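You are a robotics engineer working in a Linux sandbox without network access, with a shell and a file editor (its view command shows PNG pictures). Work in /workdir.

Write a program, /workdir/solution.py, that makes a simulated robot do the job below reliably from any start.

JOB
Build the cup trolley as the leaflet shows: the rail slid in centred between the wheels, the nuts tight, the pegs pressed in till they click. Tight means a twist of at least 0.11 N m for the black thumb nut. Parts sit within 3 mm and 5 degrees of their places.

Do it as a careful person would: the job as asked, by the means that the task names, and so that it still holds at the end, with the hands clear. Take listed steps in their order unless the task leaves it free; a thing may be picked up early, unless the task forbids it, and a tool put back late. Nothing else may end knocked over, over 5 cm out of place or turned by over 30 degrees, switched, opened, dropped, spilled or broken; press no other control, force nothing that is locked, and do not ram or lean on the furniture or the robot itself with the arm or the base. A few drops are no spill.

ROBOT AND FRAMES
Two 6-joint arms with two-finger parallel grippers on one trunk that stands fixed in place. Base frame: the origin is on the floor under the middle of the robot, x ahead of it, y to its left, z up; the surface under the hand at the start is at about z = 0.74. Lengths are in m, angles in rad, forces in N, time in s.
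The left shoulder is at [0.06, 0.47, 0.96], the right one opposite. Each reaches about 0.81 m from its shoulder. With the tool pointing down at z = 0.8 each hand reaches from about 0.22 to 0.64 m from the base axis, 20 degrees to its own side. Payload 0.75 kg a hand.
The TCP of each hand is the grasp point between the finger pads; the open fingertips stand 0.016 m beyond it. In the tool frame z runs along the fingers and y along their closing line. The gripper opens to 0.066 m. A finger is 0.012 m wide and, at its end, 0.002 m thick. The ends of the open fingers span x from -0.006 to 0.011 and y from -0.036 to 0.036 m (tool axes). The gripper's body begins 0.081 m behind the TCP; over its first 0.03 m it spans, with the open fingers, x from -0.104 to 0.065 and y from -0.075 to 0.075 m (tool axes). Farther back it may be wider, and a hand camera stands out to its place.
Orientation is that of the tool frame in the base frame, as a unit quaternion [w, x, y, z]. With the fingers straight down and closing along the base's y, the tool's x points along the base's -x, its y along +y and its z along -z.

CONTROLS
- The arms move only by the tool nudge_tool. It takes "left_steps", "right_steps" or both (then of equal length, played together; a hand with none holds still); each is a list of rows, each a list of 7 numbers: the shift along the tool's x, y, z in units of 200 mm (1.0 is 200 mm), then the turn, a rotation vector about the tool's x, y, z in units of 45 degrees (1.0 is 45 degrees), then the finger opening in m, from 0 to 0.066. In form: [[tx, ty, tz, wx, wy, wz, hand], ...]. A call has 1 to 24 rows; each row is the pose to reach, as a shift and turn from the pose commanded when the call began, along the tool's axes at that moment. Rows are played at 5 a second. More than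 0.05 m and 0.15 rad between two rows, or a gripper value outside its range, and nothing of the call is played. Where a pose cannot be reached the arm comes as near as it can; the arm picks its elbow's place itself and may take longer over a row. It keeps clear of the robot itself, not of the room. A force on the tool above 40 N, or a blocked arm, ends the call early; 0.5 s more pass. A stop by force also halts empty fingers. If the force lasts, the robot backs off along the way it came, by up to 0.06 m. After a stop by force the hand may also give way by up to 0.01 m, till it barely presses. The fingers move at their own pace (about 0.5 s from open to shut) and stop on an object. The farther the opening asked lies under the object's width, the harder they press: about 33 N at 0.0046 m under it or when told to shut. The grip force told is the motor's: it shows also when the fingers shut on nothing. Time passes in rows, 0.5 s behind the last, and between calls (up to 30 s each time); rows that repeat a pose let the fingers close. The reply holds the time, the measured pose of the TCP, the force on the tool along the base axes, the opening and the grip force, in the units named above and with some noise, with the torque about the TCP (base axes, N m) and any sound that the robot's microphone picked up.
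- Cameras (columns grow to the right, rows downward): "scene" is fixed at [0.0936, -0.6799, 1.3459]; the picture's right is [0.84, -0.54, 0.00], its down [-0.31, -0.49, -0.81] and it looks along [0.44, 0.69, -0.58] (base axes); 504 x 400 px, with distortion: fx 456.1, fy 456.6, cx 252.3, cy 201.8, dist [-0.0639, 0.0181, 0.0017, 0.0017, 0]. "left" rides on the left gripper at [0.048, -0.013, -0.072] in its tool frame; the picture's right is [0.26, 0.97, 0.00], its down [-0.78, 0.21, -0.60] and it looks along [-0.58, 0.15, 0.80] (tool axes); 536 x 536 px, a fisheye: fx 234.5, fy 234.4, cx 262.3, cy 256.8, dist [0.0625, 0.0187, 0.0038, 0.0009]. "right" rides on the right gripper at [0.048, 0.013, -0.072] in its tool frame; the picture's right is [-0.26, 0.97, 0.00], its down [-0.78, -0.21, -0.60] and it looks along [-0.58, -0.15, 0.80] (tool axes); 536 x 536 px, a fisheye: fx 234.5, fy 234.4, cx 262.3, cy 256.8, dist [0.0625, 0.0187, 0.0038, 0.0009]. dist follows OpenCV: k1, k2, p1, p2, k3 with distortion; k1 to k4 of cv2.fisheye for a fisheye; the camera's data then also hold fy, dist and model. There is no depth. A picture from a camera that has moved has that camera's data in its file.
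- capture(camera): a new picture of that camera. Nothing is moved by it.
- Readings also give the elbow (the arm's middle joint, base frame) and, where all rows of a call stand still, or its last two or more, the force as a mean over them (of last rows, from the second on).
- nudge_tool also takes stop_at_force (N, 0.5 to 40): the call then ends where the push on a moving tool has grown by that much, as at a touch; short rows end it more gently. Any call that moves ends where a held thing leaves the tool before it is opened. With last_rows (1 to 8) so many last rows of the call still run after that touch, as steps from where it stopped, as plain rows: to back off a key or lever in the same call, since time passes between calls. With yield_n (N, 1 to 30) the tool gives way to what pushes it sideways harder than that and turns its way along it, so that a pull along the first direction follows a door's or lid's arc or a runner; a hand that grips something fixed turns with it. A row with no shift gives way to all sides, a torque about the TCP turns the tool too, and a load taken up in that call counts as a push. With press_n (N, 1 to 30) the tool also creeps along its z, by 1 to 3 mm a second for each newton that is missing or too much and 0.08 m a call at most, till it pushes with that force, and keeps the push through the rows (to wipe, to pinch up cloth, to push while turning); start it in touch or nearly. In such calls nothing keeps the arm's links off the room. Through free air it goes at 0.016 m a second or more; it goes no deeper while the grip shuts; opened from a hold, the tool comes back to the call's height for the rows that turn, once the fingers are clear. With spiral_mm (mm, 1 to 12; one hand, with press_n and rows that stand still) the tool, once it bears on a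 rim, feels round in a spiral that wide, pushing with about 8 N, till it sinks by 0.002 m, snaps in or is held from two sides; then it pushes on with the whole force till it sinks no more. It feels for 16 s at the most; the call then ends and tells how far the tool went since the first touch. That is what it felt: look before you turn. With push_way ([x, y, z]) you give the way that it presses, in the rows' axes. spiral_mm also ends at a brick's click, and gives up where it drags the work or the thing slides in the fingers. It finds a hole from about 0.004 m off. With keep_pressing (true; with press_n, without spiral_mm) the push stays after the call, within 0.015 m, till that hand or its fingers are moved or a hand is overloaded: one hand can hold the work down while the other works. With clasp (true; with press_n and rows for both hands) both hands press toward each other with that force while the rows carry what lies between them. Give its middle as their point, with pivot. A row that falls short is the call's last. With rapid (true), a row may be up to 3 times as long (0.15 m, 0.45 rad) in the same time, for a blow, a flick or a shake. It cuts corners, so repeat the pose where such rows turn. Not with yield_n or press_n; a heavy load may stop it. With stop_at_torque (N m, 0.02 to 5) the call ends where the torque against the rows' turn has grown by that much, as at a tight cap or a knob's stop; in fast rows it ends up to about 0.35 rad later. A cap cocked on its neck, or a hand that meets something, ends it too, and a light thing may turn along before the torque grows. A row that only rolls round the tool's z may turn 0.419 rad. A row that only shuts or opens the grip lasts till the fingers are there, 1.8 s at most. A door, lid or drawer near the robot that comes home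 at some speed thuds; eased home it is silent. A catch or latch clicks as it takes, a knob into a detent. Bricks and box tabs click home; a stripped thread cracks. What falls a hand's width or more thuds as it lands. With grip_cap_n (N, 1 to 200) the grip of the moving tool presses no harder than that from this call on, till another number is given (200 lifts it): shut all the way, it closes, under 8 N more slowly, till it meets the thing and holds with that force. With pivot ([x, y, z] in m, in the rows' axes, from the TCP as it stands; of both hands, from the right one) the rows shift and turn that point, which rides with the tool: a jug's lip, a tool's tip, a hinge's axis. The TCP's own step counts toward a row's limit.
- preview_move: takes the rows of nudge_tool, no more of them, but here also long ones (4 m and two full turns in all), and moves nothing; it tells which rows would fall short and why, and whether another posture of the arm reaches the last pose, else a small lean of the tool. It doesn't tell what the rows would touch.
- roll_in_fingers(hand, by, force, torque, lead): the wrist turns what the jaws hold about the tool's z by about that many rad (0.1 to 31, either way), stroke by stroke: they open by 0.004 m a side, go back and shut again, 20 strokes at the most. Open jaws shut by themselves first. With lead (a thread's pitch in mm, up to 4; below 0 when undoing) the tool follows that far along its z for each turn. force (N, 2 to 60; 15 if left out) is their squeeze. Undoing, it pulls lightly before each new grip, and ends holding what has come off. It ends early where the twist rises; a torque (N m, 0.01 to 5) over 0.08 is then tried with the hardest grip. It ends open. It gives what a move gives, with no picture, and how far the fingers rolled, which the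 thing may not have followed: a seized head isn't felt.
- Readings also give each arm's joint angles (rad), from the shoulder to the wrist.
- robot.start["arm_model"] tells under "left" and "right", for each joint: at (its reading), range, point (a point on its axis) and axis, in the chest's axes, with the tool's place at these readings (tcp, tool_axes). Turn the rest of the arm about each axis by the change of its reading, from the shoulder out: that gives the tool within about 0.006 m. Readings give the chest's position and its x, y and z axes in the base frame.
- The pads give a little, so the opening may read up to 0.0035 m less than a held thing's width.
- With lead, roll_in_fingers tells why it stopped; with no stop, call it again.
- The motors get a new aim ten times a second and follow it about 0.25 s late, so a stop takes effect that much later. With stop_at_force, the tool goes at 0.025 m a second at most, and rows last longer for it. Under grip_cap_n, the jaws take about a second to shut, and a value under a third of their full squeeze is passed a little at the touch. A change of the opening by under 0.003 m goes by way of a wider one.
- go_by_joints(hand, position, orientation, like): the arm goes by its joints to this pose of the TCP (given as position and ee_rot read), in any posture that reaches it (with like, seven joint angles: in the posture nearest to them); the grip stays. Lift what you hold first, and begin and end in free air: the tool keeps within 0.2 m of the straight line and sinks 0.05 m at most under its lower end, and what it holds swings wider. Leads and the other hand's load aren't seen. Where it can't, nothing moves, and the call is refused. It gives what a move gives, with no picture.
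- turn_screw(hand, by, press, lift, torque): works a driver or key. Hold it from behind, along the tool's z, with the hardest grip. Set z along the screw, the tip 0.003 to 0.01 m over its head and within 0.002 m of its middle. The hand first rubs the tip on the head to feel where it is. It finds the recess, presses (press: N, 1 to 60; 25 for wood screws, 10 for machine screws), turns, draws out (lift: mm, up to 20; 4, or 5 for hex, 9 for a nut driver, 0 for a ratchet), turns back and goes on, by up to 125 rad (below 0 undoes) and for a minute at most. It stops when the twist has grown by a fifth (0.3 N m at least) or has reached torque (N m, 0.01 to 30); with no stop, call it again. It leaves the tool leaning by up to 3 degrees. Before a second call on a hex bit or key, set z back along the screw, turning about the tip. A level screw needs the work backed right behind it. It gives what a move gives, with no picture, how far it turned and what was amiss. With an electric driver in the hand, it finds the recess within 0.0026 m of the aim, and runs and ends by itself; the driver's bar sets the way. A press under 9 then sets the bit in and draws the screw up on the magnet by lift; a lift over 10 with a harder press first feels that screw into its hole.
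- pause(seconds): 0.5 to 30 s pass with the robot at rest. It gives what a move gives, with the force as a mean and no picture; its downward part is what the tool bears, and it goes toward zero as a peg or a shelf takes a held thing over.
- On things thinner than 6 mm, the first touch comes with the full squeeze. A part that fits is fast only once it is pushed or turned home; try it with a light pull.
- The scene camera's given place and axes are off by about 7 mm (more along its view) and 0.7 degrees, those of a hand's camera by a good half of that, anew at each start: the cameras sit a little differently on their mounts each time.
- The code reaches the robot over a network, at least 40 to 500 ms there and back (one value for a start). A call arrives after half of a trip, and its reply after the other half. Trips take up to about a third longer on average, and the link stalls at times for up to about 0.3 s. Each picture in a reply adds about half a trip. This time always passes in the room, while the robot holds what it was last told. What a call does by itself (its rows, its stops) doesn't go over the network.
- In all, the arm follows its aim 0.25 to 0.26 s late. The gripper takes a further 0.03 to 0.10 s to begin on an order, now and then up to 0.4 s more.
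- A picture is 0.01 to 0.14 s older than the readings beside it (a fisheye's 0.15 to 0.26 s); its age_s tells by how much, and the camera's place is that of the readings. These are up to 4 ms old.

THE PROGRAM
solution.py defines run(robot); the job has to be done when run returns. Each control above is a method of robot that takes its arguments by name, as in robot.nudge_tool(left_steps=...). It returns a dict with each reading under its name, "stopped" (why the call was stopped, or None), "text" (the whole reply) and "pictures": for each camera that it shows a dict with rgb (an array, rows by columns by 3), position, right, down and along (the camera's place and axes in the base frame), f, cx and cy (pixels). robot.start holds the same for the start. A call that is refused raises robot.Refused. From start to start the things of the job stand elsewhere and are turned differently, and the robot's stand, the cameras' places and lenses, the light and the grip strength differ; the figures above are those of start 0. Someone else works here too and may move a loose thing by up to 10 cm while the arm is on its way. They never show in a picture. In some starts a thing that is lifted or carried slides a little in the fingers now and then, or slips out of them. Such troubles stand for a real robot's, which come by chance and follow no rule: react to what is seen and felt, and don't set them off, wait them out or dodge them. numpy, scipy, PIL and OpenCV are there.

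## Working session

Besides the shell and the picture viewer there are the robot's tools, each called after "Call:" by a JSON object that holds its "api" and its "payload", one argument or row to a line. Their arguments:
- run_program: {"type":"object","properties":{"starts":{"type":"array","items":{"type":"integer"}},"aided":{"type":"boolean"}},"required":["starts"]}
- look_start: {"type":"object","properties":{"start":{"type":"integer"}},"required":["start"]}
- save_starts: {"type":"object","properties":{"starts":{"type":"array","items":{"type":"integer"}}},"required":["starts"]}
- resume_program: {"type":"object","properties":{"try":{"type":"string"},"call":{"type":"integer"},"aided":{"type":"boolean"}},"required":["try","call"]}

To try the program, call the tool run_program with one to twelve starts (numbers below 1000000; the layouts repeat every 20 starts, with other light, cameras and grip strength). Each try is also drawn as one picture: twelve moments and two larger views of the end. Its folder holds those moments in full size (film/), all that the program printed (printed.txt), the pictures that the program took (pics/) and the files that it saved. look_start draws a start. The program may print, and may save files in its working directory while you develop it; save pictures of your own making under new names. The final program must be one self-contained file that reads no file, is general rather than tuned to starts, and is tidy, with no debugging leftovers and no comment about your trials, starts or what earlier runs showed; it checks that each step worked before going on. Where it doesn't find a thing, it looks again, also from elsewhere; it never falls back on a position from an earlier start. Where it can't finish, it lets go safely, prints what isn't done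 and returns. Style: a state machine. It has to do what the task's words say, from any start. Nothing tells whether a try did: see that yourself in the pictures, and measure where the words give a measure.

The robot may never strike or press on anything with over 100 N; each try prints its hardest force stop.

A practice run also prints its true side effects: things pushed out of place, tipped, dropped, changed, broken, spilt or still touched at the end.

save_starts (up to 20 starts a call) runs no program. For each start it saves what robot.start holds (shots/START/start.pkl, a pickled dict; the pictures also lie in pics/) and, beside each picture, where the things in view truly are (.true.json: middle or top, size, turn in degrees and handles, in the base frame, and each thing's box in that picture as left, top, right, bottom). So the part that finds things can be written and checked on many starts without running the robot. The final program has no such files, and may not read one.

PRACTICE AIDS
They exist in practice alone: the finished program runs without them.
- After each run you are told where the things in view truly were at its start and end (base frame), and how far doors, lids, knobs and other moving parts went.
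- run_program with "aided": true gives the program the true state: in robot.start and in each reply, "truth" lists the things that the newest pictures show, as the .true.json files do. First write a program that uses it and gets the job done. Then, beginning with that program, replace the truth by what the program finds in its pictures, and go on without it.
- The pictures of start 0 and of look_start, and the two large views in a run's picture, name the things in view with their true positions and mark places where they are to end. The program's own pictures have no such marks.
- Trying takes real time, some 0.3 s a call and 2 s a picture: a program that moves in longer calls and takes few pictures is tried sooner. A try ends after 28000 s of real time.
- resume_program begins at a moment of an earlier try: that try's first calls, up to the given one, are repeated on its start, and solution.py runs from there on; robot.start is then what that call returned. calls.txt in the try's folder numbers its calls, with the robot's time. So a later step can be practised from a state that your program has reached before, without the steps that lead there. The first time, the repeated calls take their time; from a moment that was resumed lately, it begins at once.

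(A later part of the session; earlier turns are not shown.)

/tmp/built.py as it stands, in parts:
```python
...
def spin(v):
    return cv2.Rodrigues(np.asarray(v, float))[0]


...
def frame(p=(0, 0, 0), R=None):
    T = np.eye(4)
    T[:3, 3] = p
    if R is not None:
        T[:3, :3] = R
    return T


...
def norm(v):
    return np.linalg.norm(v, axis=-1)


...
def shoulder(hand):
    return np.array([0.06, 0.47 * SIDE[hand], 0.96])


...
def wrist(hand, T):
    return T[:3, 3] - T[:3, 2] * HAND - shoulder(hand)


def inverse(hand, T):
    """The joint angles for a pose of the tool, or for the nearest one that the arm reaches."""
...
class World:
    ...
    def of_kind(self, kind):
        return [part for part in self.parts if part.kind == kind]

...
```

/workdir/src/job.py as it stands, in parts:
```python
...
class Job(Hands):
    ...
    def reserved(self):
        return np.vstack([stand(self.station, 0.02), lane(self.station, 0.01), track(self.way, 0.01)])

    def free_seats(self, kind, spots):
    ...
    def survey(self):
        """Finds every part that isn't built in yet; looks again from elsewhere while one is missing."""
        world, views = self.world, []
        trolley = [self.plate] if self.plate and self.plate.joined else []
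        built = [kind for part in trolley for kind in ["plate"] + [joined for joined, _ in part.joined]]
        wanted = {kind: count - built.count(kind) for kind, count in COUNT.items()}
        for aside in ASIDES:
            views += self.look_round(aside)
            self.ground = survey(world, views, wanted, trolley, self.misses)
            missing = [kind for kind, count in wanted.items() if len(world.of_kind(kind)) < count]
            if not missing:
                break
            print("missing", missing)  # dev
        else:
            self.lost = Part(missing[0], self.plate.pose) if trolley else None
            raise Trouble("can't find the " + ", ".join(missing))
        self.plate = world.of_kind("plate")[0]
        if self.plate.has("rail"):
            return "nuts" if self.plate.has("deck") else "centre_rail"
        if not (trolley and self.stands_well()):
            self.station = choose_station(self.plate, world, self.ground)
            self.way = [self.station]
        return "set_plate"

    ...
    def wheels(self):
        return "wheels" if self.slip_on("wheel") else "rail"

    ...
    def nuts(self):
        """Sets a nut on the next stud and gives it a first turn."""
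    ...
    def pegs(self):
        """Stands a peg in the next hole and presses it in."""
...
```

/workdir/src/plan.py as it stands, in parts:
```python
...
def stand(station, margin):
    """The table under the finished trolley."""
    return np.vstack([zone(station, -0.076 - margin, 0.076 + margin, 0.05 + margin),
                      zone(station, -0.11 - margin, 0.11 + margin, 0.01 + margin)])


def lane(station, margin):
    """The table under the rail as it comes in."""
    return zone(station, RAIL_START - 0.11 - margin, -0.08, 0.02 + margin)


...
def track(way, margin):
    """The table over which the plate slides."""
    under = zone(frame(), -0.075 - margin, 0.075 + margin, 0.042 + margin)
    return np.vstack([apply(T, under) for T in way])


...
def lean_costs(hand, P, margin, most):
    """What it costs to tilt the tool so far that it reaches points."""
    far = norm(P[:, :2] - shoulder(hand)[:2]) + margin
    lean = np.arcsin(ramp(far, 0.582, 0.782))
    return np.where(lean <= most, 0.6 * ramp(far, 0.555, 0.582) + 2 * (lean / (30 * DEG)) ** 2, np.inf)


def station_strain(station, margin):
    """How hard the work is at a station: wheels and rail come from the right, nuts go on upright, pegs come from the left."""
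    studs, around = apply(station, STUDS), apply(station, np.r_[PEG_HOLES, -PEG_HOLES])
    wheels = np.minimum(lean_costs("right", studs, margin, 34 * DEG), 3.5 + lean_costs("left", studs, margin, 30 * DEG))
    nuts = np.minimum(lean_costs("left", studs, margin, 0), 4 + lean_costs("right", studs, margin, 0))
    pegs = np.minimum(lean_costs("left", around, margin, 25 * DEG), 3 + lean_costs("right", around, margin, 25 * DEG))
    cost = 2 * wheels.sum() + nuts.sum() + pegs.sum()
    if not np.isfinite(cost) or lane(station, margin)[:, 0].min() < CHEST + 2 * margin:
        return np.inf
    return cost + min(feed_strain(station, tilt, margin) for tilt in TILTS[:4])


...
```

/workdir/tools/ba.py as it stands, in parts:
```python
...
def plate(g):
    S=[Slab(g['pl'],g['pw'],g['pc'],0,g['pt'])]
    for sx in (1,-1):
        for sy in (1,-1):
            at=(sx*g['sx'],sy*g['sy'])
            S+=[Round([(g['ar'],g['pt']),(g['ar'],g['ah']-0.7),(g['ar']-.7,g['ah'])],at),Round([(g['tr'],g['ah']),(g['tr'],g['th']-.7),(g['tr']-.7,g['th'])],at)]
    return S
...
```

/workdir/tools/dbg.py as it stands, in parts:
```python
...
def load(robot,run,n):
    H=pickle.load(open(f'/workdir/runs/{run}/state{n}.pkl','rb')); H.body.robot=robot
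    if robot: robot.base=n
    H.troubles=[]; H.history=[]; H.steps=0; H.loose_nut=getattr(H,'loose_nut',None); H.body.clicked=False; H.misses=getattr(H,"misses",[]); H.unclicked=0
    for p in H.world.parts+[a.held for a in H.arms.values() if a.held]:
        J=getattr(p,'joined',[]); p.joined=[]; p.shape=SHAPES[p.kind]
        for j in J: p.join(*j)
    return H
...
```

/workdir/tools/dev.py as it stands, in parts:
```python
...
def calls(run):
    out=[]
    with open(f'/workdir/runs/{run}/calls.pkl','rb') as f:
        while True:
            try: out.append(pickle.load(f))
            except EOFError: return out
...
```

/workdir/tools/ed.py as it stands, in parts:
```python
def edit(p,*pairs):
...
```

```bash
cd /workdir; sed -n 305,332p src/job.py; cat src/hands.py
```

```text
        arm, seat = self.fetch([rail], frame((RAIL_START, 0, SEAT["rail"] * MM)), [self.feed_tilt()])

        def at(front, lift):
            slope = (lift - 0.7 * MM) / (front + WHEELBASE / 2) if front > 0 else 0
            return plate.pose @ frame((front, 0, seat[2, 3] + lift), rot_y(-slope)) @ frame((-0.11, 0, 0)) @ inv(arm.grasp)

        self.travel(arm, at(RAIL_START + 0.11, 15 * MM))
        self.align(arm, lambda: at(RAIL_START + 0.11, 3 * MM))
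        for pair in (-WHEELBASE / 2, WHEELBASE / 2):
            for lift in MM * np.array([0, 2.5, -2, 4.5, -3.5, 0]):
                body.go(arm, at(pair - 15 * MM, lift + 2 * MM), 0.006, free=pair < 0)
                self.align(arm, lambda: at(pair - 14 * MM, lift + 2 * MM))
                before = plate.pose  # dev
                fronts = np.arange(-13, 7, 1.2)
                lifts = np.interp(fronts, (-9, -5, 0), (lift + 2 * MM, lift - MM, lift / 2 + 0.5 * MM))
                body.follow(arm, [at(pair + front * MM, z) for front, z in zip(fronts, lifts)], free=False)
                self.see(arm)
                front = apply(inv(plate.pose) @ rail.pose, (0.11, 0, 0))[0]
                print(f"   pair {(front - pair) / MM:.1f}", gap(before, plate.pose)[:2] / MM)  # dev
                if front > pair - 3.5 * MM:
                    break
            else:
                body.go(arm, at(RAIL_START + 0.11, MM), 0.006, free=False)
                raise Trouble("the rail doesn't go between the wheels")
        body.go(arm, at(WHEELBASE / 2 + 13 * MM, 0), 0.003, free=False)
        self.build_in("rail", frame(((inv(plate.pose) @ self.let_go(arm).pose)[0, 3], 0, seat[2, 3])))
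        return "centre_rail"

from plan import *


# ---------------------------------------------------------------- looking, picking and putting

LOOKOUTS = [  # x, y to the hand's own side, z, and the tool's tilt and turn in degrees
    (0.28, 0.33, 0.97, 0, -45), (0.37, 0.33, 0.97, 0, 20), (0.52, 0.29, 0.97, 5, 0), (0.50, 0.10, 0.97, 15, 35), (0.36, 0.07, 0.96, 5, 0)]
ASIDES = [(0, 0, 0, 0, 0), (-0.03, 0.06, 0.02, 0, -35), (0.01, -0.02, -0.04, 5, 18)]
PLAY = {  # how far a part may have moved in the fingers, in mm and degrees along the tool's axes: as a rule, and after a slip
    "rail": ((0.05, 0.4, 0.05, 0.02, 1.5, 0.7), (4, 0.5, 4, 0.02, 10, 3)),
    "deck": ((2, 0.5, 1, 1, 2, 2), (4, 0.5, 4, 2, 10, 6)),
    "peg": ((0.15, 0.4, 0.05, 0.3, 3, 0.1), (2, 0.5, 3, 0.3, 10, 0.1)),
    "ring": ((1.5, 0.2, 1, 0.1, 0.1, 0.1), (3, 0.2, 3, 0.1, 0.1, 0.1))}


def lookout(hand, x, y, z, tilt=0, turn=0):
    p = (x, y * SIDE[hand], z)
    return pointing(p, bearing(hand, p) + turn * DEG * SIDE[hand], tilt * DEG)


class Hands:
    """What the robot can do with the parts on its table."""

    def __init__(self, robot):
        self.world = World()
        self.body = Body(robot, self.world)
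        self.arms, self.ground = self.body.arms, None
        self.lost, self.misses = None, []

    def things(self):
        return self.world.parts + ([self.ground] if self.ground else [])

    # -- moving about

    def travel(self, arm, T, opening=None):
        """Takes the hand over everything on the table to a pose."""
        if not arm.reaches(T):
            raise Trouble("the hand doesn't reach so far")
        points, margin, step = hand_points(max(arm.width, opening or 0)), 0.02, 0.035
        if arm.held:
            points = np.vstack([points, apply(arm.grasp, underside(arm.held))])
            margin, step = (0.022, 0.03) if arm.held.kind in ROUND else (0.035, 0.02)
        way = way_over(arm.tool, T, arm.hand, points, self.things(), margin, step) if self.ground else line(arm.tool, T, 0.04)
        if opening is not None:
            arm.opening = opening
        if not self.body.follow(arm, way):
            raise Trouble("the arm was stopped on its way")

    def park(self, arm):
        T = lookout(arm.hand, 0.28, 0.42, 0.98)
        if norm(gap(arm.tool, T)[:3]) > 0.05:
            self.travel(arm, T)

    def use(self, hand):
        """Gives an arm the table to itself."""
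        for arm in self.arms.values():
            if arm.hand != hand:
                self.park(arm)
        return self.arms[hand]

    # -- looking

    def look_round(self, aside):
        """Pictures of the whole table from both hands, with the marks of parts in them."""
        views = []
        gc.collect()
        for hand, order in (("right", 1), ("left", -1)):
            arm, seen = self.use(hand), []
            self.body.retrack(arm)
            for place in LOOKOUTS[::order]:
                self.travel(arm, lookout(hand, *np.add(place, aside)), OPEN)
                seen.append(self.body.snap(arm))
            if not self.ground:
                arm.calibration.mount = fit_mount(seen, nominal_mount(hand))
            views += seen[::-order]
        for view in views:
            view.mask_hand(self.world.arms[view.hand].mount, OPEN)
            self.world.locate(view)
            view.colours, plan = colours(view), Plan(view)
            view.marks = [Mark(view, kind, *found) for kind in LOOKS for found in plan.find(kind, LIKELY)]
        return views

    def look_closely(self, xy, *loose):
        """Pictures of one place from three sides."""
        arm, views = self.use(min(SIDE, key=lambda hand: norm(xy - shoulder(hand)[:2]))), []
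        self.body.retrack(arm)
        for aside in ((-0.02, -0.06, 0), (-0.02, 0.06, 0), (-0.09, 0, 0)):
            p = at_height(xy, 0.15) + rot_z(bearing(arm.hand, xy)) @ aside
            poses = [pointing(p, bearing(arm.hand, p), tilt) for tilt in TILTS]
            self.travel(arm, poses[stance_cost(arm.hand, poses, hand_points(OPEN), self.things()).argmin()], OPEN)
            views.append(self.look(arm, *loose))
        return views

    def look(self, arm, *loose):
        """Takes a picture and fits the map to it; loose parts may have shifted a little."""
        world, view = self.world, self.body.snap(arm)
        held = [arm.held] if arm.held else []
        for part in held:
            part.pose = view.tool @ arm.grasp
        for part in loose:
            world.add(part, (3 * MM, 3 * MM, 3 * DEG))
        for peg in [part for part in held + list(loose) if part.kind == "peg"]:
            view.unmask(apply(peg.pose, (0, 0, 61 * MM)), 6 * MM)
        world.solve([view], world.outlines(view, held), (9, 7, 5, 4, 3))
        for outline in world.outlines(view, held):
            if outline.part in loose and outline.support() < 0.6:
                self.find_again(outline, held)
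        outlines = [outline for outline in world.outlines(view, held) if outline.support() > 0.35]
        world.solve([view], outlines, (3, 2, 2))
        world.commit()
        arm.calibration.slip = view.slip
        view.support = {outline.part: outline.support() for outline in outlines}
        if arm.held:
            self.see_held(arm, view)
        return view

    def find_again(self, outline, held):
        """Looks for a part a little farther off, and takes that place if it fits clearly better."""
        world, view, part = self.world, outline.view, outline.part
        before, support = part.pose, outline.support()
        part.pose = outline.search(12 * MM, 14 * DEG * (part.radius > 0.1))[1]
        spread = (3 * MM, 3 * MM, MM, 1e-4, 1e-4, 3 * DEG)
        if fit_alone([view], part, world.parts + held, part.pose, spread, (5, 4, 3, 2)) < support + 0.08:
            part.pose = before
        else:
            part.pose = raised(part.pose, before[2, 3] - part.pose[2, 3])
            world.add(part, (3 * MM, 3 * MM, 3 * DEG))
            world.solve([view], world.outlines(view, held), (5, 4, 3))

    def see_held(self, arm, view):
        """Finds how the part lies in the fingers: much as before, unless a slip fits the picture clearly better."""
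        part, fits = arm.held, []
        pinch = view.tool @ frame((3.5 * MM, 0, (16 - GRIPS[part.kind][3]) * MM))
        steady, slipped = np.array(PLAY.get(part.kind, PLAY["ring"])) * np.repeat((MM, DEG), 3)
        tries = [(x, z, steady, (5, 4, 3, 3, 2, 2), 0.02 * np.hypot(x, z)) for z in (0, -2, 2) for x in (0, -1.5, 1.5, -3, 3)]
        tries += [(x, z, slipped, (12, 9, 7, 5, 4, 3, 2, 2), 0.18) for z in (0, 5) for x in (0, -4, 4)]
        across = -apply(arm.grasp, GRIPS[part.kind][2] * MM * UP)[1] * (part.kind in ROUND)
        for x, z, spread, reaches, doubt in tries:
            aside = np.r_[view.tool[:3, :3] @ (x * MM, across, z * MM), 0, 0, 0]
            part.pose = nudged(view.tool @ arm.grasp, aside)
            support = fit_alone([view], part, [], nudged(pinch, aside), spread, reaches)
            fits.append((support - doubt, support, part.pose))
            if support > 0.8:
                break
        _, view.held, part.pose = max(fits, key=lambda fit: fit[0])
        if view.held < 0.3 or not self.holds(arm, part.kind):
            raise Trouble(f"the {part.kind} isn't properly in the fingers")
        arm.grasp = inv(view.tool) @ part.pose

    # -- picking and putting

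    @staticmethod
    def holds(arm, kind):
        return abs(arm.width - (GRIPS[kind][0] - 1) * MM) < 4 * MM

    def take_hold(self, part, move):
        """Closes the fingers on a part; gives the arm."""
        if move.hand is None:
            raise Trouble(f"no way to move the {part.kind}")
        arm, body = self.use(move.hand), self.body
        body.retrack(arm)
        self.travel(arm, raised(part.pose @ move.grasp, 0.04), opening_for(move.grip))
        view = self.look(arm, part)
        if view.support.get(part, 0) < 0.45 and len(Outline(view, part, self.world.parts).P) > 15:
            self.misses.append(Part(part.kind, part.pose))
            raise Trouble(f"the {part.kind} isn't where it was")
        T = part.pose @ move.grasp
        body.follow(arm, line(arm.tool, raised(T, 0.025)) + line(raised(T, 0.025), T, 0.007))
        body.reach(arm, T, 1.3 * MM, 1.2 * MM, 4)
        print("   at", gap(T, arm.tool)[:3] / MM)  # dev
        body.grip(arm, 0, 2)
        if part.kind not in ROUND:
            self.look(arm, part)
        self.world.remove(part)
        arm.held, arm.grip, arm.grasp = part, move.grip, inv(arm.tool) @ part.pose
        if not self.holds(arm, move.grip):
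            raise Trouble(f"the fingers missed the {part.kind}")
        return arm

    def pick(self, part, move):
        arm = self.take_hold(part, move)
        if part.kind == "deck":
            self.draw_near(arm)
        self.body.lift(arm, 0.03 if part.kind in ROUND else 0.045, 0.008)
        return arm

    def draw_near(self, arm):
        """Slides a heavy part over the table, by the clearest way, to where the arm can lift it."""
        xy, P = arm.held.xy, apply(arm.held.pose, underside(arm.held))
        excess = norm(xy - shoulder(arm.hand)[:2]) - 0.615
        if excess > 0.01:
            ways = [-excess / np.cos(a) * rot_z(bearing(arm.hand, xy) + a)[:, 0] for a in np.arange(-45, 46, 15) * DEG]
            way = max(ways, key=lambda d: min(clearances(np.array([P + d / 2, P + d]), self.things()).min(), 0.01) - 0.1 * norm(d))
            self.body.go(arm, nudged(arm.tool, np.r_[way + 2 * MM * UP, 0, 0, 0]), 0.008, free=False)

    def let_go(self, arm):
        """Opens the fingers and takes them straight up; the part counts as lost till it is seen in its place."""
        self.lost, arm.held = arm.held, None
        self.lost.pose = arm.tool @ arm.grasp
        self.body.grip(arm, opening_for(arm.grip), 2)
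        self.body.lift(arm, 0.04)
        return self.lost

    def put(self, arm, place):
        """Sets the held part down on the table."""
        self.travel(arm, raised(place, 0.04) @ inv(arm.grasp))
        self.body.go(arm, raised(place, -0.5 * MM) @ inv(arm.grasp), 0.006, free=False)
        self.leave(arm)

    def leave(self, arm):
        """Lets go of a part that stands on the table, and looks where it is."""
        part = self.let_go(arm)
        part.pose = on_table(*part.xy, yaw_of(part.pose))
        if self.look(arm, self.world.add(part)).support.get(part, 0) < 0.45:
            raise Trouble(f"the {part.kind} isn't where it was put")
        self.lost = None

    def slide(self, plate, move, way):
        """Pulls the plate over the table, as it is too heavy to lift at arm's length."""
        arm = self.take_hold(plate, move)
        self.body.follow(arm, [T @ inv(arm.grasp) for T in line(plate.pose, way[0], 0.012) + way[1:]], free=False)
        self.leave(arm)

    def shift(self, part, move):
        self.put(self.pick(part, move), move.goal)
```

```bash
cd /workdir; cat src/motion.py; cat src/kit.py; cat tools/st3.py; cat tools/runner.py
```

```text
from survey import *


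# ---------------------------------------------------------------- moving the arms

GIVE = 1e-3 * np.array([3, 5.6, 2.3, 8, 4.5, 70])  # of each joint, in rad for a N m
LAGS = 1e-3 * np.array([  # of each joint, turning forward and backward: unloaded, and by the lean of upper arm, forearm and hand
    [(-2.2, 0, 0, 0), (-8.2, 8.7, 7.3, 3.7), (-2.5, 0, 1.6, -1.1), (-1.5, 0, 0, 0), (-1.6, 0, 0, 4.5), (-2.7, 0, 0, 0)],
    [(2.7, 0, 0, 0), (10.1, 29, 17.5, 5.1), (8.1, 0, 3.9, -1.6), (1.7, 0, 0, 0), (3.9, 0, 0, 6.2), (1.5, 0, 0, 0)]])
LOADS = {"rail": 0.8e-3, "deck": 2.4e-3}


class Trouble(Exception):
    """A step that didn't work out, but may be tried again."""


def line(A, B, step=0.03, turn=0.12):
    """Poses on the straight way from A to B, without A."""
    d = gap(A, B)
    n = int(max(1, np.ceil(norm(d[:3]) / step), np.ceil(norm(d[3:]) / turn)))
    return [nudged(A, d * k / n) for k in range(1, n + 1)]


def twisted(poses, point, angle):
    """The same poses, turned to and fro about the upright through a point."""
    swings = angle * np.sin(np.linspace(0, np.pi * max(1, round(len(poses) / 4)), len(poses) + 1)[1:])
    return [frame(point) @ frame(R=rot_z(swing)) @ frame(-point) @ T for T, swing in zip(poses, swings)]


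def wiggled(T, radius):
    """Poses that lead the fingertips, from the wrist, round a widening spiral about a pose and back to it."""
    sizes, back = np.r_[np.linspace(0.25, 1, 13), np.ones(6), 0.6, 0.3, 0] * radius / HAND, frame((0, 0, -HAND))
    return [T @ back @ frame(R=spin((size * np.cos(k), size * np.sin(k), 0))) @ inv(back) for k, size in enumerate(sizes)]


class Arm:
    """One arm: what it reads, what it was last told, and what it holds."""

    def __init__(self, hand, calibration, reply):
        self.hand, self.calibration = hand, calibration
        self.read(reply)
        self.aim, self.exact, self.opening = self.q.copy(), False, OPEN
        self.learnt = np.zeros((2, 6))
        self.held, self.grip, self.grasp = None, None, None

    def read(self, reply):
        w, x, y, z = reply[self.hand + "_ee_rot"]
        self.q = inverse(self.hand, frame(reply[self.hand + "_position"], Rotation.from_quat([x, y, z, w]).as_matrix()))
        self.width = reply[self.hand + "_grip_width"]
        self.twist = -np.dot(reply[self.hand + "_moment"], forward(self.hand, self.q)[:3, 2])
        self.joints = list(reply[self.hand + "_joint angles"])

    @property
    def tool(self):
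        return self.calibration.tool(self.q)

    def reaches(self, T):
        q = self.calibration.reading(T)
        return np.abs(q - np.clip(q, *LIMITS)).max() < 0.5 * DEG

    def lags(self, q):
        """How far each joint reads from its command while it turns forward, and backward."""
        leans = np.sin([np.pi / 2, q[1] + 0.2, q[1] + q[2], q[1] + q[2] + q[4]])
        levers = np.array([norm(UPPER_ARM) * leans[1], 0]) + FOREARM * leans[2]
        lags = LAGS @ leans + self.learnt
        lags[:, 1:3] += LOADS.get(self.held and self.held.kind, 0) * np.array([[5, 2], [10, 6]]) * levers
        ahead, back = lags
        return (ahead + back) / 2 + np.outer((-0.5, 0.5), np.maximum(back - ahead, 2e-3))

    def commands(self, readings):
        """Joint commands that lead through these readings in spite of friction, and each joint's last way."""
        last, way, out = self.q.copy(), np.zeros(6), []
        for q in readings:
            moving = np.abs(q - last) > 7e-4
            way[moving], last[moving] = np.sign(q - last)[moving], q[moving]
            ahead, back = self.lags(q)
            out.append(last - (ahead + back) / 2 - way * (ahead - back) / 2)
        return out, way

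    def learn(self, q, way):
        """Corrects the lags by how far the joints came to rest from a reading that was meant."""
        miss = np.clip(self.q - q, -0.006, 0.006)
        self.learnt += 0.1 * miss * np.array([way > 0, way < 0])

    def rows(self, commands):
        """The rows of nudge_tool for joint commands."""
        back = inv(forward(self.hand, self.aim))
        steps = [back @ forward(self.hand, command) for command in commands]
        return [[float(v) for v in np.r_[T[:3, 3] / 0.2, turn_of(T[:3, :3]) / (45 * DEG), self.opening]] for T in steps]


class Body:
    """The robot: both arms and their cameras."""

    def __init__(self, robot, world):
        self.robot, self.world = robot, world
        self.arms = {hand: Arm(hand, world.arms[hand], robot.start) for hand in SIDE}
        self.reply, self.clicked = None, False

    def call(self, control, **arguments):
        try:
            self.reply = getattr(self.robot, control)(**arguments)
        except self.robot.Refused as refusal:
            raise Trouble(f"a move was refused ({refusal})")
        heard = " ".join(text for text in self.reply["text"].splitlines() if text.startswith("heard"))
        self.clicked |= "snap" in heard or "click" in heard
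        if heard:  # dev
            print("  ", heard)  # dev
        for arm in self.arms.values():
            arm.read(self.reply)
        return self.reply

    def lose_track(self, arm):
        """After a call that moved the command by itself, that is taken to lie where the arm rests."""
        arm.aim, arm.exact = arm.q - arm.lags(arm.q).mean(0), False

    def retrack(self, arm):
        """Sets the command to a known pose near the present one; needs free air."""
        if not arm.exact:
            aim = arm.q - arm.lags(arm.q).mean(0)
            T = forward(arm.hand, aim)
            x, y, z, w = Rotation.from_matrix(T[:3, :3]).as_quat().tolist()
            self.call("go_by_joints", hand=arm.hand, position=T[:3, 3].tolist(), orientation=[w, x, y, z], like=arm.joints)
            arm.aim, arm.exact = aim, True

    def send(self, arm, commands, **options):
        """Plays joint commands; steps that are too long for a row are split."""
        fine, ahead = [arm.aim], list(np.clip(commands, *LIMITS))
        while ahead:
            d = gap(forward(arm.hand, fine[-1]), forward(arm.hand, ahead[0]))
            if norm(d[:3]) > 0.047 or norm(d[3:]) > 0.142 or np.abs(ahead[0] - fine[-1]).max() > 0.3:
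                ahead.insert(0, (fine[-1] + ahead[0]) / 2)
            else:
                fine.append(ahead.pop(0))
        for k in range(1, len(fine), 24):
            batch = fine[k:k + 24]
            self.call("nudge_tool", **{arm.hand + "_steps": arm.rows(batch)}, **options)
            arm.aim = batch[-1]
            if self.reply["stopped"]:
                self.lose_track(arm)
                if "left the tool" in self.reply["stopped"] and arm.held:
                    raise Trouble(f"the {arm.held.kind} slipped out of the fingers")
                return False
        return True

    def press(self, arm, poses, forces):
        """Leads the tool through true poses while it pushes straight down with a force, or one for each."""
        readings = [arm.calibration.reading(T) for T in poses]
        per_newton = -GIVE * jacobian(arm.hand, readings[-1])[2]
        commands = list(arm.commands(readings)[0] + np.outer(forces, per_newton))
        return self.send(arm, commands + commands[-1:])

    def follow(self, arm, poses, rest=2, free=True, **options):
        """Leads the tool through true poses, and leaves the joints without strain so that they don't creep."""
        readings = [arm.calibration.reading(T) for T in poses]
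        commands, way = arm.commands(readings)
        last = readings[-1]
        done = self.send(arm, commands + commands[-1:] * rest + [last - arm.lags(last).mean(0)] * (rest > 0), **options)
        if done and free and np.abs(arm.q - last).max() > 0.04:
            print("   lost track", (arm.q - last) / MM)  # dev
            self.lose_track(arm)
        elif done and free and rest:
            arm.learn(last, way)
        return done

    def go(self, arm, T, step=0.03, **options):
        if not arm.reaches(T):
            raise Trouble("the hand doesn't reach so far")
        return self.follow(arm, line(arm.tool, T, step), **options)

    def lift(self, arm, height, step=0.012):
        self.follow(arm, line(arm.tool, raised(arm.tool, height), step))

    def reach(self, arm, T, within=0.8 * MM, height=2 * MM, tries=2):
        """Corrects the tool's place till the readings agree with a pose."""
        for _ in range(tries):
            miss = gap(arm.tool, T)
            if norm(miss[:2]) < within and abs(miss[2]) < height and norm(miss[3:]) < 0.8 * DEG:
                break
            self.go(arm, T)

    def roll(self, arm, angle, step=0.4, rest=2, **options):
        """Turns the last joint alone to an angle."""
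        turns = np.linspace(0, angle - arm.aim[5], int(abs(angle - arm.aim[5]) / step) + 2)[1:]
        rows = [[0, 0, 0, 0, 0, float(turn / (45 * DEG)), arm.opening] for turn in turns]
        self.call("nudge_tool", **{arm.hand + "_steps": rows + rows[-1:] * rest}, **options)
        arm.aim = np.r_[arm.aim[:5], angle]
        if self.reply["stopped"]:
            self.lose_track(arm)

    def grip(self, arm, opening, rows=1, **options):
        arm.opening = float(np.clip(opening, 0, OPEN))
        return self.send(arm, [arm.aim] * rows, **options)

    def snap(self, arm):
        """A picture from the hand's camera, placed by the arm's calibration."""
        view = View(self.robot.capture(camera=arm.hand)["pictures"][arm.hand])
        view.hand, view.slip, view.opening = arm.hand, np.zeros(6), arm.width
        arm.q = view.q = inverse(arm.hand, view.pose @ inv(nominal_mount(arm.hand)))
        view.mask_hand(arm.calibration.mount, arm.width)
        self.world.locate(view)
        return view
from geo import *


# ---------------------------------------------------------------- the kit, in mm

STUDS = MM * np.array([(56, 26, 0), (56, -26, 0), (-56, 26, 0), (-56, -26, 0)])
PEG_HOLES = MM * np.array([(0, 41, 0), (35.5, -20.5, 0), (-35.5, -20.5, 0)])
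PEG_ROW = MM * np.array([-32, 0, 32])
AXLE = Round([(4.94, 11.2), (4.94, 36.3), (4.24, 37)])
THREAD = Round([(2.93, 37), (2.93, 54.9), (2.08, 55.75)])
SHAPES = {
    "plate": Shape(Slab(150.05, 84.04, 8.56, 4.25, 11.2), *[(solid, frame(p)) for p in STUDS for solid in (AXLE, THREAD)]),
    "spacer": Shape(Round([(8.45, 0), (8.45, 8.3)], [(5.3, 8.3), (8.45, 8.3)])),
    "wheel": Shape(Round([(13.3, 1.35), (18, 6.3), (18, 9.7), (13.3, 14.65)]),
                   Round([(10.8, 14.65), (10.8, 15.75)], [(5.43, 15.75)])),
    "rail": Shape(Slab(219.9, 18.95, 0, 0, 20.15)),
    "deck": Shape(Slab(150.5, 102, 9.4, 2, 10.8), Round([(19.8, 10.8), (19.8, 22.7), (18.8, 23.7)]),
                  *[(Round([], [(3.5, 10.8)]), frame(p)) for p in STUDS],
                  *[(Round([], [(3.3, 10.8)]), frame(p)) for p in PEG_HOLES]),
    "nut": Shape(Round([(8.87, 2.3), (9.87, 3.3), (9.87, 12.4), (8.87, 13.4)], [(3.2, 13.4)])),
    "pad": Shape(Round([(27.8, 0), (27.8, 16.65)])),
    "holder": Shape(Slab(98.6, 38.9, 4.2, 0, 14.4)),
    "peg": Shape(Round([(5.78, 14.2), (5.78, 60.2), (4.2, 62.2)], [(4.2, 62.2)])),
    "spacer top": Shape(Round([], [(5.3, 8.3), (8.45, 8.3)]))}
COUNT = {"plate": 1, "spacer": 4, "wheel": 4, "rail": 1, "deck": 1, "nut": 4, "pad": 1, "holder": 1, "peg": 3}
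SEAT = {"spacer": 12, "wheel": 21, "rail": 19, "deck": 38, "nut": 50, "pad": 50, "peg": 36}
ROUND = ("spacer", "wheel", "nut", "pad", "peg")
import sys; sys.path.insert(0,'/workdir/tools')
from dbg import *
def draw(W,G,st,way,txt):
    img=np.zeros(G.inside.shape+(3,),np.uint8); img[...,1]=np.clip(G.inside*3000,0,80)
    def put(P,c):
        at=np.clip(np.round((P[:,:2]-BENCH[0])/CELL).astype(int),0,np.array(G.inside.shape)-1); img[at[:,0],at[:,1]]=c
    for p in W.parts: img[p.distance(at_height(G.xy,0.002))<0]=(0,200,255) if p.kind=='holder' else 200
    if st is not None: put(track(way,0),(255,120,0)); put(stand(st,0),(0,0,255)); put(lane(st,0),(255,0,255))
    img=np.ascontiguousarray(img[260:20:-1,500:40:-1]); cv2.putText(img,txt,(3,14),0,0.5,(255,255,255)); return img
def solve(W,G):
    plate=W.of_kind('plate')[0]; t=time.time()
    try: st=choose_station(plate,W,G)
    except Trouble: return None,None,'NO ROOM'
    c,way=best_way(plate.pose,st,W.parts,G,13*MM)
    return st,way,f'{st[0,3]:.2f} {st[1,3]:.2f} {yaw_of(st)/DEG:.0f} s{station_strain(st,8*MM):.0f} w{c:.0f} t{time.time()-t:.0f}'
if __name__=='__main__':
    ims=[]
    for s in range(20):
        W,G=pickle.load(open(f'/workdir/maps/{s}.pkl','rb'))
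        if not W.of_kind('holder'): W.add(Part('holder',on_table(0.292,0.175,100*DEG)))
        st,way,txt=solve(W,G); print(s,txt,flush=True); ims.append(draw(W,G,st,way,f'{s} {txt}'))
    cv2.imwrite('/workdir/v/a.png',np.vstack([np.hstack(ims[i:i+4]) for i in range(0,20,4)]))
import sys; sys.path.insert(0,'/workdir/tools')
from dbg import *
def run(robot):
    robot=Tap(robot); H=Job(robot); play(H,'done',90,5)
```

```bash
cd /workdir; export PYTHONPATH=$PYTHONPATH:/workdir/tools; cp -r src src_ctx9; cat > /tmp/e1.py <<'EOF'
from ed import edit
edit('src/plan.py',
('''    """How hard the work is at a station: wheels and rail come from the right, nuts go on upright, pegs come from the left."""''',
 '''    """How hard the work is at a station: wheels and rail come from the right, deck, nuts and pegs from the left."""'''),
('''    cost = 2 * wheels.sum() + nuts.sum() + pegs.sum()
''','''    deck = min(lean_costs("left", station[None, :3, 3], margin, 25 * DEG)[0], 25)
    cost = 2 * wheels.sum() + deck + nuts.sum() + pegs.sum()
'''))
edit('src/job.py',
('''        return np.vstack([stand(self.station, 0.02), lane(self.station, 0.01), track(self.way, 0.01)])
''','''        if self.plate.has("rail"):
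            return stand(self.plate.pose, 0.02)
        return np.vstack([stand(self.station, 0.02), lane(self.station, 0.01), track(self.way, 0.01)])
'''))
EOF
python3 /tmp/e1.py; time python3 tools/st3.py; python3 - <<'EOF'
import sys; sys.path.insert(0,'/workdir/tools')
from dbg import *
for s in range(20):
    W,G=pickle.load(open(f'/workdir/maps/{s}.pkl','rb'))
    d=W.of_kind('deck')[0]
    print(s, d.xy.round(3), round(norm(d.xy-shoulder('left')[:2]),3), round(norm(d.xy-shoulder('right')[:2]),3))
EOF
```

```text
0 0.34 0.05 90 s7 w6 t4
1 0.33 0.04 90 s5 w9 t8
2 0.34 -0.02 100 s13 w6 t10
3 0.32 0.05 110 s6 w16 t20
4 0.34 -0.07 90 s16 w3 t8
5 0.37 -0.06 110 s17 w3 t12
6 0.35 -0.08 120 s18 w15 t12
7 0.39 0.02 60 s13 w9 t11
8 0.32 -0.08 90 s15 w9 t10
9 0.33 0.05 130 s6 w9 t10
10 0.32 -0.04 150 s12 w8 t14
11 0.33 0.04 90 s5 w6 t5
12 0.31 0.02 120 s4 w6 t6
13 0.41 0.10 110 s26 w8 t9
14 0.40 -0.01 110 s18 w6 t7
15 0.37 0.02 80 s11 w15 t22
16 0.33 0.05 130 s6 w0 t4
17 0.33 -0.09 110 s19 w6 t13
18 0.30 0.02 140 s3 w3 t4
19 0.32 0.03 140 s5 w15 t15
0 [0.6 0.2] 0.573 0.877
1 [0.6 0.2] 0.565 0.843
2 [0.6 0.2] 0.559 0.857
3 [0.5 0.3] 0.506 0.874
4 [0.6 0.2] 0.589 0.808
5 [0.5 0.2] 0.53 0.85
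6 [0.6 0.2] 0.588 0.813
7 [0.6 0.2] 0.558 0.869
8 [0.6 0.1] 0.614 0.785
9 [0.5 0.1] 0.574 0.766
10 [0.5 0.1] 0.591 0.729
11 [0.5 0.3] 0.524 0.874
12 [0.5 0.2] 0.542 0.786
13 [0.6 0.2] 0.594 0.807
14 [0.6 0.2] 0.621 0.87
15 [0.6 0.2] 0.588 0.846
16 [0.5 0.2] 0.535 0.816
17 [0.6 0. ] 0.663 0.715
18 [0.5 0.1] 0.575 0.755
19 [0.5 0.2] 0.521 0.803
real	3m30.717s
user	3m30.284s
sys	0m0.420s
```

```bash
cd /workdir; export PYTHONPATH=$PYTHONPATH:/workdir/tools; grep -n -i -B3 -A6 "stopped" runs/031_start74/log.txt | head -80; cat tools/cl.py
```

```text
162-   at [ 0.1 -0.1  0.8]
163- L262 l deck 0.67 [-0.5  0.7 -0.2]
164- L264 l held 0.82 [-0.1  0.1  0.1  0.1 -0.1  0. ] w39.3 T plate[406,-12,28]y-72t0 rail[406,-11,28]y-72t1 deck[617,198,55]y-124t0
165:STOPPED 265 stopped in row 6 (left hand): the force on the tool passed its limit at 40 N (the readings are from after the stop); the commanded pose is now the measured one
166:deck: the arm was stopped on its way
167-== 265 recover t 534
168-  T plate[406,-12,28]y-72t0 spacer[413,50,16]y103t0 wheel[448,-56,29]y-117t0 spacer[364,33,16]y-162t0 wheel[364,33,29]y-1t0 spacer[448,-56,16]y3t0 wheel[399,-73,29]y22t1 spacer[399,-73,17]y-129t0 wheel[413,50,29]y-83t0 rail[406,-11,28]y-72t1
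169- L271 l deck 0.65 [ 1.7 -1.   0.6]
170-== 271 survey t 545
171-  T plate[406,-12,28]y-72t0 spacer[413,50,16]y103t0 wheel[448,-56,29]y-117t0 spacer[364,33,16]y-162t0 wheel[364,33,29]y-1t0 spacer[448,-56,16]y3t0 wheel[399,-73,29]y22t1 spacer[399,-73,17]y-129t0 wheel[413,50,29]y-83t0 rail[406,-11,28]y-72t1
172-   peg 0.92
import sys; sys.path.insert(0,'/workdir/tools')
from dbg import *
C=calls(sys.argv[1])
for n in range(int(sys.argv[2]),int(sys.argv[3])+1):
    name,kw,r=C[n]
    if name=='capture' or isinstance(r,str): print(n,name); continue
    h='left' if 'left_steps' in kw or kw.get('hand')=='left' else 'right'
    print(n,name[:5],h[0],len(kw.get(h+'_steps',[])),f"t{r['clock']:.1f}",np.array(r[h+'_position'])*1e3,'F',np.array(r[h+'_wrist_force']),'q',np.array(r[h+'_joint angles'])[[0,1,3,4,5,6]]/DEG,f"w{r[h+'_grip_width']*1e3:.1f} g{r[h+'_grasp_force']:.0f}",(r['stopped'] or '')[:70])
```

```bash
cd /workdir; export PYTHONPATH=$PYTHONPATH:/workdir/tools; python3 tools/cl.py 031_start74 256 272; for s in 63 64 69 75 77 78 79; do echo == $s; n=$(grep -n -A6 "== .* deck t" runs/031_start$s/log.txt | grep -o "L[0-9]* l held" | head -1 | grep -o "[0-9]*"); python3 tools/cl.py 031_start$s $((n-2)) $((n+3)); done
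```

```text
256 nudge r 18 t519.6 [ 278.5 -416.5  977. ] F [-2.4  1.1 -1.9] q [ 12.6 -23.8 129.6   1.4  73.4  -0.4] w34.2 g0 
257 nudge l 18 t523.9 [622.6 202.7 810.6] F [12.8 -5.7 -1.1] q [ 22.2  54.7  51.8  11.9  57.9 -28.3] w55.7 g0 
258 capture
259 nudge l 8 t526.4 [620.9 200.9 773.3] F [-6.8  3.3 -1.2] q [ 22.4  57.8  53.3  12.6  53.2 -29.1] w55.7 g0 
260 nudge l 4 t527.8 [621.4 200.4 772.9] F [ 3.8 -1.5 -1.6] q [ 22.4  58.1  52.8  12.6  53.5 -28.9] w55.7 g0 
261 nudge l 2 t529.0 [621.1 200.3 772.8] F [ 5.3 -2.7 -0.2] q [ 22.5  58.   52.8  12.5  53.6 -29. ] w39.3 g32 
262 capture
263 nudge l 9 t531.7 [620.4 200.1 815.5] F [-1.4  0.9 -6.9] q [ 22.5  54.3  51.6  11.9  58.7 -28.1] w39.3 g33 
264 capture
265 nudge l 24 t534.4 [605.8 202.7 816.5] F [-2.8  1.4 -3.4] q [ 23.   54.2  50.8  10.5  64.  -25. ] w39.3 g33 stopped in row 6 (left hand): the force on the tool passed its limit a
266 nudge l 7 t536.4 [605.2 203.8 839.4] F [-7.4  1.9 -4.9] q [ 22.8  53.1  48.3  10.6  68.2 -24.9] w39.3 g33 
267 nudge l 11 t539.3 [582.  203.9 804.4] F [ 3.8 -1.9 -5. ] q [ 23.8  46.8  68.4  12.4  49.5 -27.2] w39.3 g33 
268 nudge l 9 t541.7 [583.7 202.7 772.2] F [-4.3  0.6  0.5] q [ 23.9  50.2  68.6  13.   45.7 -27.8] w39.2 g33 
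269 nudge l 2 t542.9 [584.2 203.  772.6] F [-4.3  2.2  0.2] q [ 23.8  50.2  68.5  13.1  45.7 -27.9] w55.2 g0 
270 nudge l 7 t545.0 [583.6 202.8 807. ] F [-2.7  0.4 -2.1] q [ 23.7  47.   67.5  12.7  50.3 -27.2] w55.2 g0 
271 capture
272 nudge l 17 t549.4 [279.6 415.6 978.6] F [3.3 0.3 3.1] q [ 11.5 -22.3 128.2   2.8  75.2   1.3] w55.2 g0 
== 63
267 capture
268 nudge l 9 t566.4 [522.5 273.5 816.9] F [-1.4 -0.2 -3.9] q [23.1 40.8 75.3 -0.1 66.3  6.2] w38.7 g32 
269 capture
270 nudge l 22 t572.6 [388.5  55.8 837.1] F [ 1.1 -4.  -4.1] q [ 51.6  44.3  64.3   0.   73.5 -18.8] w38.7 g32 
271 capture
272 nudge l 9 t575.6 [326.5  56.6 838.1] F [ 2.5 -5.  -3.8] q [ 57.3  36.8  78.3  -0.3  67.  -13. ] w38.7 g33 
== 64
216 capture
217 nudge l 9 t430.9 [558.5 160.8 812.9] F [ 6.2 -5.4 -4.5] q [ 30.6  52.5  53.8   3.9  66.8 -41.3] w39.4 g33 
218 capture
219 nudge l 21 t436.7 [394.6 -32.2 836.5] F [-5.4  7.4 -4.6] q [56.9 53.9 46.6 -1.8 70.6 -6.6] w39.4 g33 
220 capture
221 nudge l 9 t439.4 [340.1 -65.8 830.6] F [  5.4 -11.5  -3.6] q [63.3 54.3 47.1 -3.  69.4  0.4] w39.4 g34 
== 69
251 capture
252 nudge l 9 t546.6 [523.6 142.6 816.4] F [-1.7  1.3 -4.3] q [ 33.6  48.4  61.1   5.2  64.6 -43.3] w39.1 g28 
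253 capture
254 nudge l 24 t553.4 [363.9 114.1 835.4] F [ 0.9 -1.2  0. ] q [51.7 27.6 96.  -6.7 49.2 23.8] w39.1 g30 
255 nudge l 1 t554.3 [364.4 114.6 835.1] F [ 3.  -4.3 -4.6] q [51.7 27.6 96.  -6.9 49.2 23.8] w39.1 g28 
256 capture
== 75
292 capture
293 nudge l 9 t691.2 [576.1 204.6 814.8] F [-5.9  3.  -5.5] q [28.6 51.1 56.2 -4.3 66.1 21.4] w39.2 g25 
294 capture
295 nudge l 24 t698.4 [334.6 -68.9 836. ] F [ 1.5 -3.2  0.2] q [63.1 56.4 41.7 -0.2 74.7 -2.9] w39.2 g25 
296 nudge l 3 t699.9 [334.8 -69.3 836.8] F [ 1.4 -3.5 -4. ] q [63.1 56.5 41.4 -0.2 75.  -2.9] w39.2 g25 
297 capture
== 77
264 capture
265 nudge l 9 t563.6 [517.2 118.8 817.9] F [ 7.5 -7.1 -3.6] q [ 43.7  49.9  59.8 -20.1  64.8  79.9] w39.3 g33 
266 capture
267 nudge l 24 t570.2 [289.6 -56.3 874.6] F [-4.9 12.5 -2.6] q [66.6 38.6 68.9 -0.7 56.6  0.4] w39.3 g33 
268 nudge l 9 t572.5 [243.1 -89.7 835.3] F [ 0.   2.2 -4.1] q [ 71.   43.6  68.1   3.5  50.9 -16.1] w39.3 g32 
269 capture
== 78
224 capture
225 nudge l 9 t478.7 [519.  134.5 817.7] F [-1.7  1.5 -4. ] q [ 32.8  49.2  59.6  10.5  66.4 -51.6] w39.5 g33 
226 capture
227 nudge l 24 t485.7 [348.4  72.5 866.8] F [  8.4 -10.8  -6.3] q [55.  29.2 86.  -2.7 58.7 28.4] w39.5 g33 
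228 nudge l 7 t488.1 [332.8  65.9 835.3] F [ 2.3 -4.  -3.5] q [57.5 31.2 89.3 -4.7 53.2 37.4] w39.5 g33 
229 capture
== 79
268 capture
269 nudge l 9 t511.6 [507.5 197.6 813.5] F [ 2.1 -1.  -3.2] q [32.2 43.5 70.9 -2.5 65.4 -9.3] w39.0 g33 
270 capture
271 nudge l 20 t516.9 [396.9  -5.3 832. ] F [-0.1 -0.4 -4.5] q [55.3 58.7 37.8 -1.8 84.4 -2.1] w39.0 g33 
272 capture
273 nudge l 9 t519.5 [365.1  53.3 829.3] F [-0.2  0.  -4.7] q [54.5 41.2 71.9 -2.  67.5 -2.6] w39.0 g33 
```

```bash
cd /workdir; export PYTHONPATH=$PYTHONPATH:/workdir/tools; python3 - <<'EOF'
from dbg import *
C=calls('031_start74')
name,kw,r=C[265]
r0=C[263][2]
w,x,y,z=r0['left_ee_rot']; T0=frame(r0['left_position'],Rotation.from_quat([x,y,z,w]).as_matrix())
for row in kw['left_steps'][:12]:
    T=T0@frame(np.array(row[:3])*0.2,spin(np.array(row[3:6])*45*DEG))
    print((T[:3,3]*1e3).round(0), (inverse('left',T)/DEG).round(1), norm(wrist('left',T)).round(3))
print(r['text'])
for t in C[264][2]['truth']: print(t)
EOF
```

```text
[624. 199. 849.] [-22.4  51.8  50.2 -11.6  61.2  27.6] 0.571
[623. 199. 866.] [-22.4  50.7  49.  -11.4  63.4  27.2] 0.573
[623. 199. 882.] [-22.4  49.8  47.4 -11.3  65.8  26.8] 0.576
[613. 192. 878.] [-23.7  49.   49.6 -10.4  65.2  23.4] 0.572
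[606. 185. 878.] [-24.8  48.2  51.   -9.5  64.9  19.8] 0.57
[598. 179. 877.] [-25.9  47.5  52.2  -8.6  64.7  16.3] 0.567
[590. 172. 877.] [-27.   46.9  53.4  -7.7  64.4  12.7] 0.565
[583. 166. 877.] [-28.2  46.2  54.5  -6.8  64.3   9.1] 0.563
[575. 160. 876.] [-29.3  45.6  55.6  -5.9  64.1   5.5] 0.561
[568. 153. 876.] [-30.5  45.1  56.6  -4.9  63.9   1.8] 0.559
[560. 147. 876.] [-31.7  44.6  57.5  -4.   63.8  -1.9] 0.557
[552. 140. 876.] [-32.9  44.1  58.3  -3.   63.7  -5.6] 0.555
clock: 534.4
left_position: [0.6058, 0.2027, 0.8165]
left_ee_rot: [0.097, 0.374, 0.918, -0.085]
left_wrist_force: [-2.8, 1.4, -3.4]
left_moment: [0.13, 0.25, -0.04]
left_grip_width: 0.0393
left_grasp_force: 32.6
left_joint angles: [0.401, 0.946, 0.0, 0.887, 0.183, 1.117, -0.436]
left_elbow: [0.3157, 0.3625, 1.087]
right_position: [0.2791, -0.4168, 0.9779]
right_ee_rot: [0.007, -0.109, 0.994, 0.012]
right_wrist_force: [0.7, 0.1, -1.0]
right_moment: [0.0, -0.05, 0.0]
right_grip_width: 0.0342
right_grasp_force: 0.1
right_joint angles: [0.218, -0.415, 0.0, 2.26, 0.024, 1.283, -0.009]
right_elbow: [-0.0035, -0.4841, 1.2598]
left joints allow a turn about the tool's z of: [2.618, -3.491]
chest position: [0.0003, 0.0, 0.9601]
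chest axes: [[1.0, 0.0, -0.0001], [0.0, 1.0, 0.0], [0.0001, 0.0, 1.0]]
stops so far: 1, the hardest at 40 N
stopped in row 6 (left hand): the force on the tool passed its limit at 40 N (the readings are from after the stop); the commanded pose is now the measured one
{'name': 'black axle plate', 'centre': [0.406, -0.012, 0.768], 'size': [0.15, 0.084, 0.056], 'yaw': -72.0, 'tilt': 0, 'foot_top_z': [0.74, 0.796]}
{'name': 'aluminium spacer', 'centre': [0.413, 0.05, 0.756], 'size': [0.017, 0.017, 0.009], 'yaw': 103.0, 'tilt': 0, 'foot_top_z': [0.752, 0.761]}
{'name': 'white rail wheel', 'centre': [0.448, -0.056, 0.769], 'size': [0.036, 0.036, 0.016], 'yaw': -117.0, 'tilt': 0, 'foot_top_z': [0.761, 0.777]}
{'name': 'aluminium spacer', 'centre': [0.364, 0.033, 0.756], 'size': [0.017, 0.017, 0.009], 'yaw': -162.0, 'tilt': 0, 'foot_top_z': [0.752, 0.761]}
{'name': 'white rail wheel', 'centre': [0.364, 0.033, 0.769], 'size': [0.036, 0.036, 0.016], 'yaw': -1.0, 'tilt': 0, 'foot_top_z': [0.761, 0.777]}
{'name': 'aluminium spacer', 'centre': [0.448, -0.056, 0.756], 'size': [0.017, 0.017, 0.009], 'yaw': 3.0, 'tilt': 0, 'foot_top_z': [0.752, 0.761]}
{'name': 'white rail wheel', 'centre': [0.399, -0.073, 0.769], 'size': [0.036, 0.036, 0.016], 'yaw': 22.0, 'tilt': 1, 'foot_top_z': [0.761, 0.777]}
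{'name': 'aluminium spacer', 'centre': [0.399, -0.073, 0.757], 'size': [0.017, 0.017, 0.009], 'yaw': -129.0, 'tilt': 0, 'foot_top_z': [0.752, 0.761]}
{'name': 'white rail wheel', 'centre': [0.413, 0.05, 0.769], 'size': [0.036, 0.036, 0.016], 'yaw': -83.0, 'tilt': 0, 'foot_top_z': [0.761, 0.777]}
{'name': 'slotted aluminium rail', 'centre': [0.406, -0.011, 0.768], 'size': [0.22, 0.02, 0.02], 'yaw': -72.0, 'tilt': 1, 'foot_top_z': [0.758, 0.778]}
{'name': 'blue trolley deck', 'centre': [0.617, 0.198, 0.795], 'size': [0.15, 0.102, 0.024], 'yaw': -124.0, 'tilt': 0, 'foot_top_z': [0.782, 0.807]}
{'name': 'cork cup pad', 'centre': [0.48, 0.12, 0.748], 'size': [0.056, 0.056, 0.017], 'yaw': -105.0, 'tilt': 0, 'foot_top_z': [0.74, 0.757]}
{'name': 'black thumb nut', 'centre': [0.424, 0.165, 0.747], 'size': [0.02, 0.02, 0.014], 'yaw': 173.0, 'tilt': 0, 'foot_top_z': [0.74, 0.754]}
{'name': 'black thumb nut', 'centre': [0.455, 0.236, 0.747], 'size': [0.02, 0.02, 0.014], 'yaw': -62.0, 'tilt': 0, 'foot_top_z': [0.74, 0.754]}
{'name': 'black thumb nut', 'centre': [0.556, 0.031, 0.747], 'size': [0.02, 0.02, 0.014], 'yaw': 90.0, 'tilt': 0, 'foot_top_z': [0.74, 0.754]}
{'name': 'black thumb nut', 'centre': [0.421, -0.32, 0.747], 'size': [0.02, 0.02, 0.014], 'yaw': 37.0, 'tilt': 0, 'foot_top_z': [0.74, 0.754]}
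```

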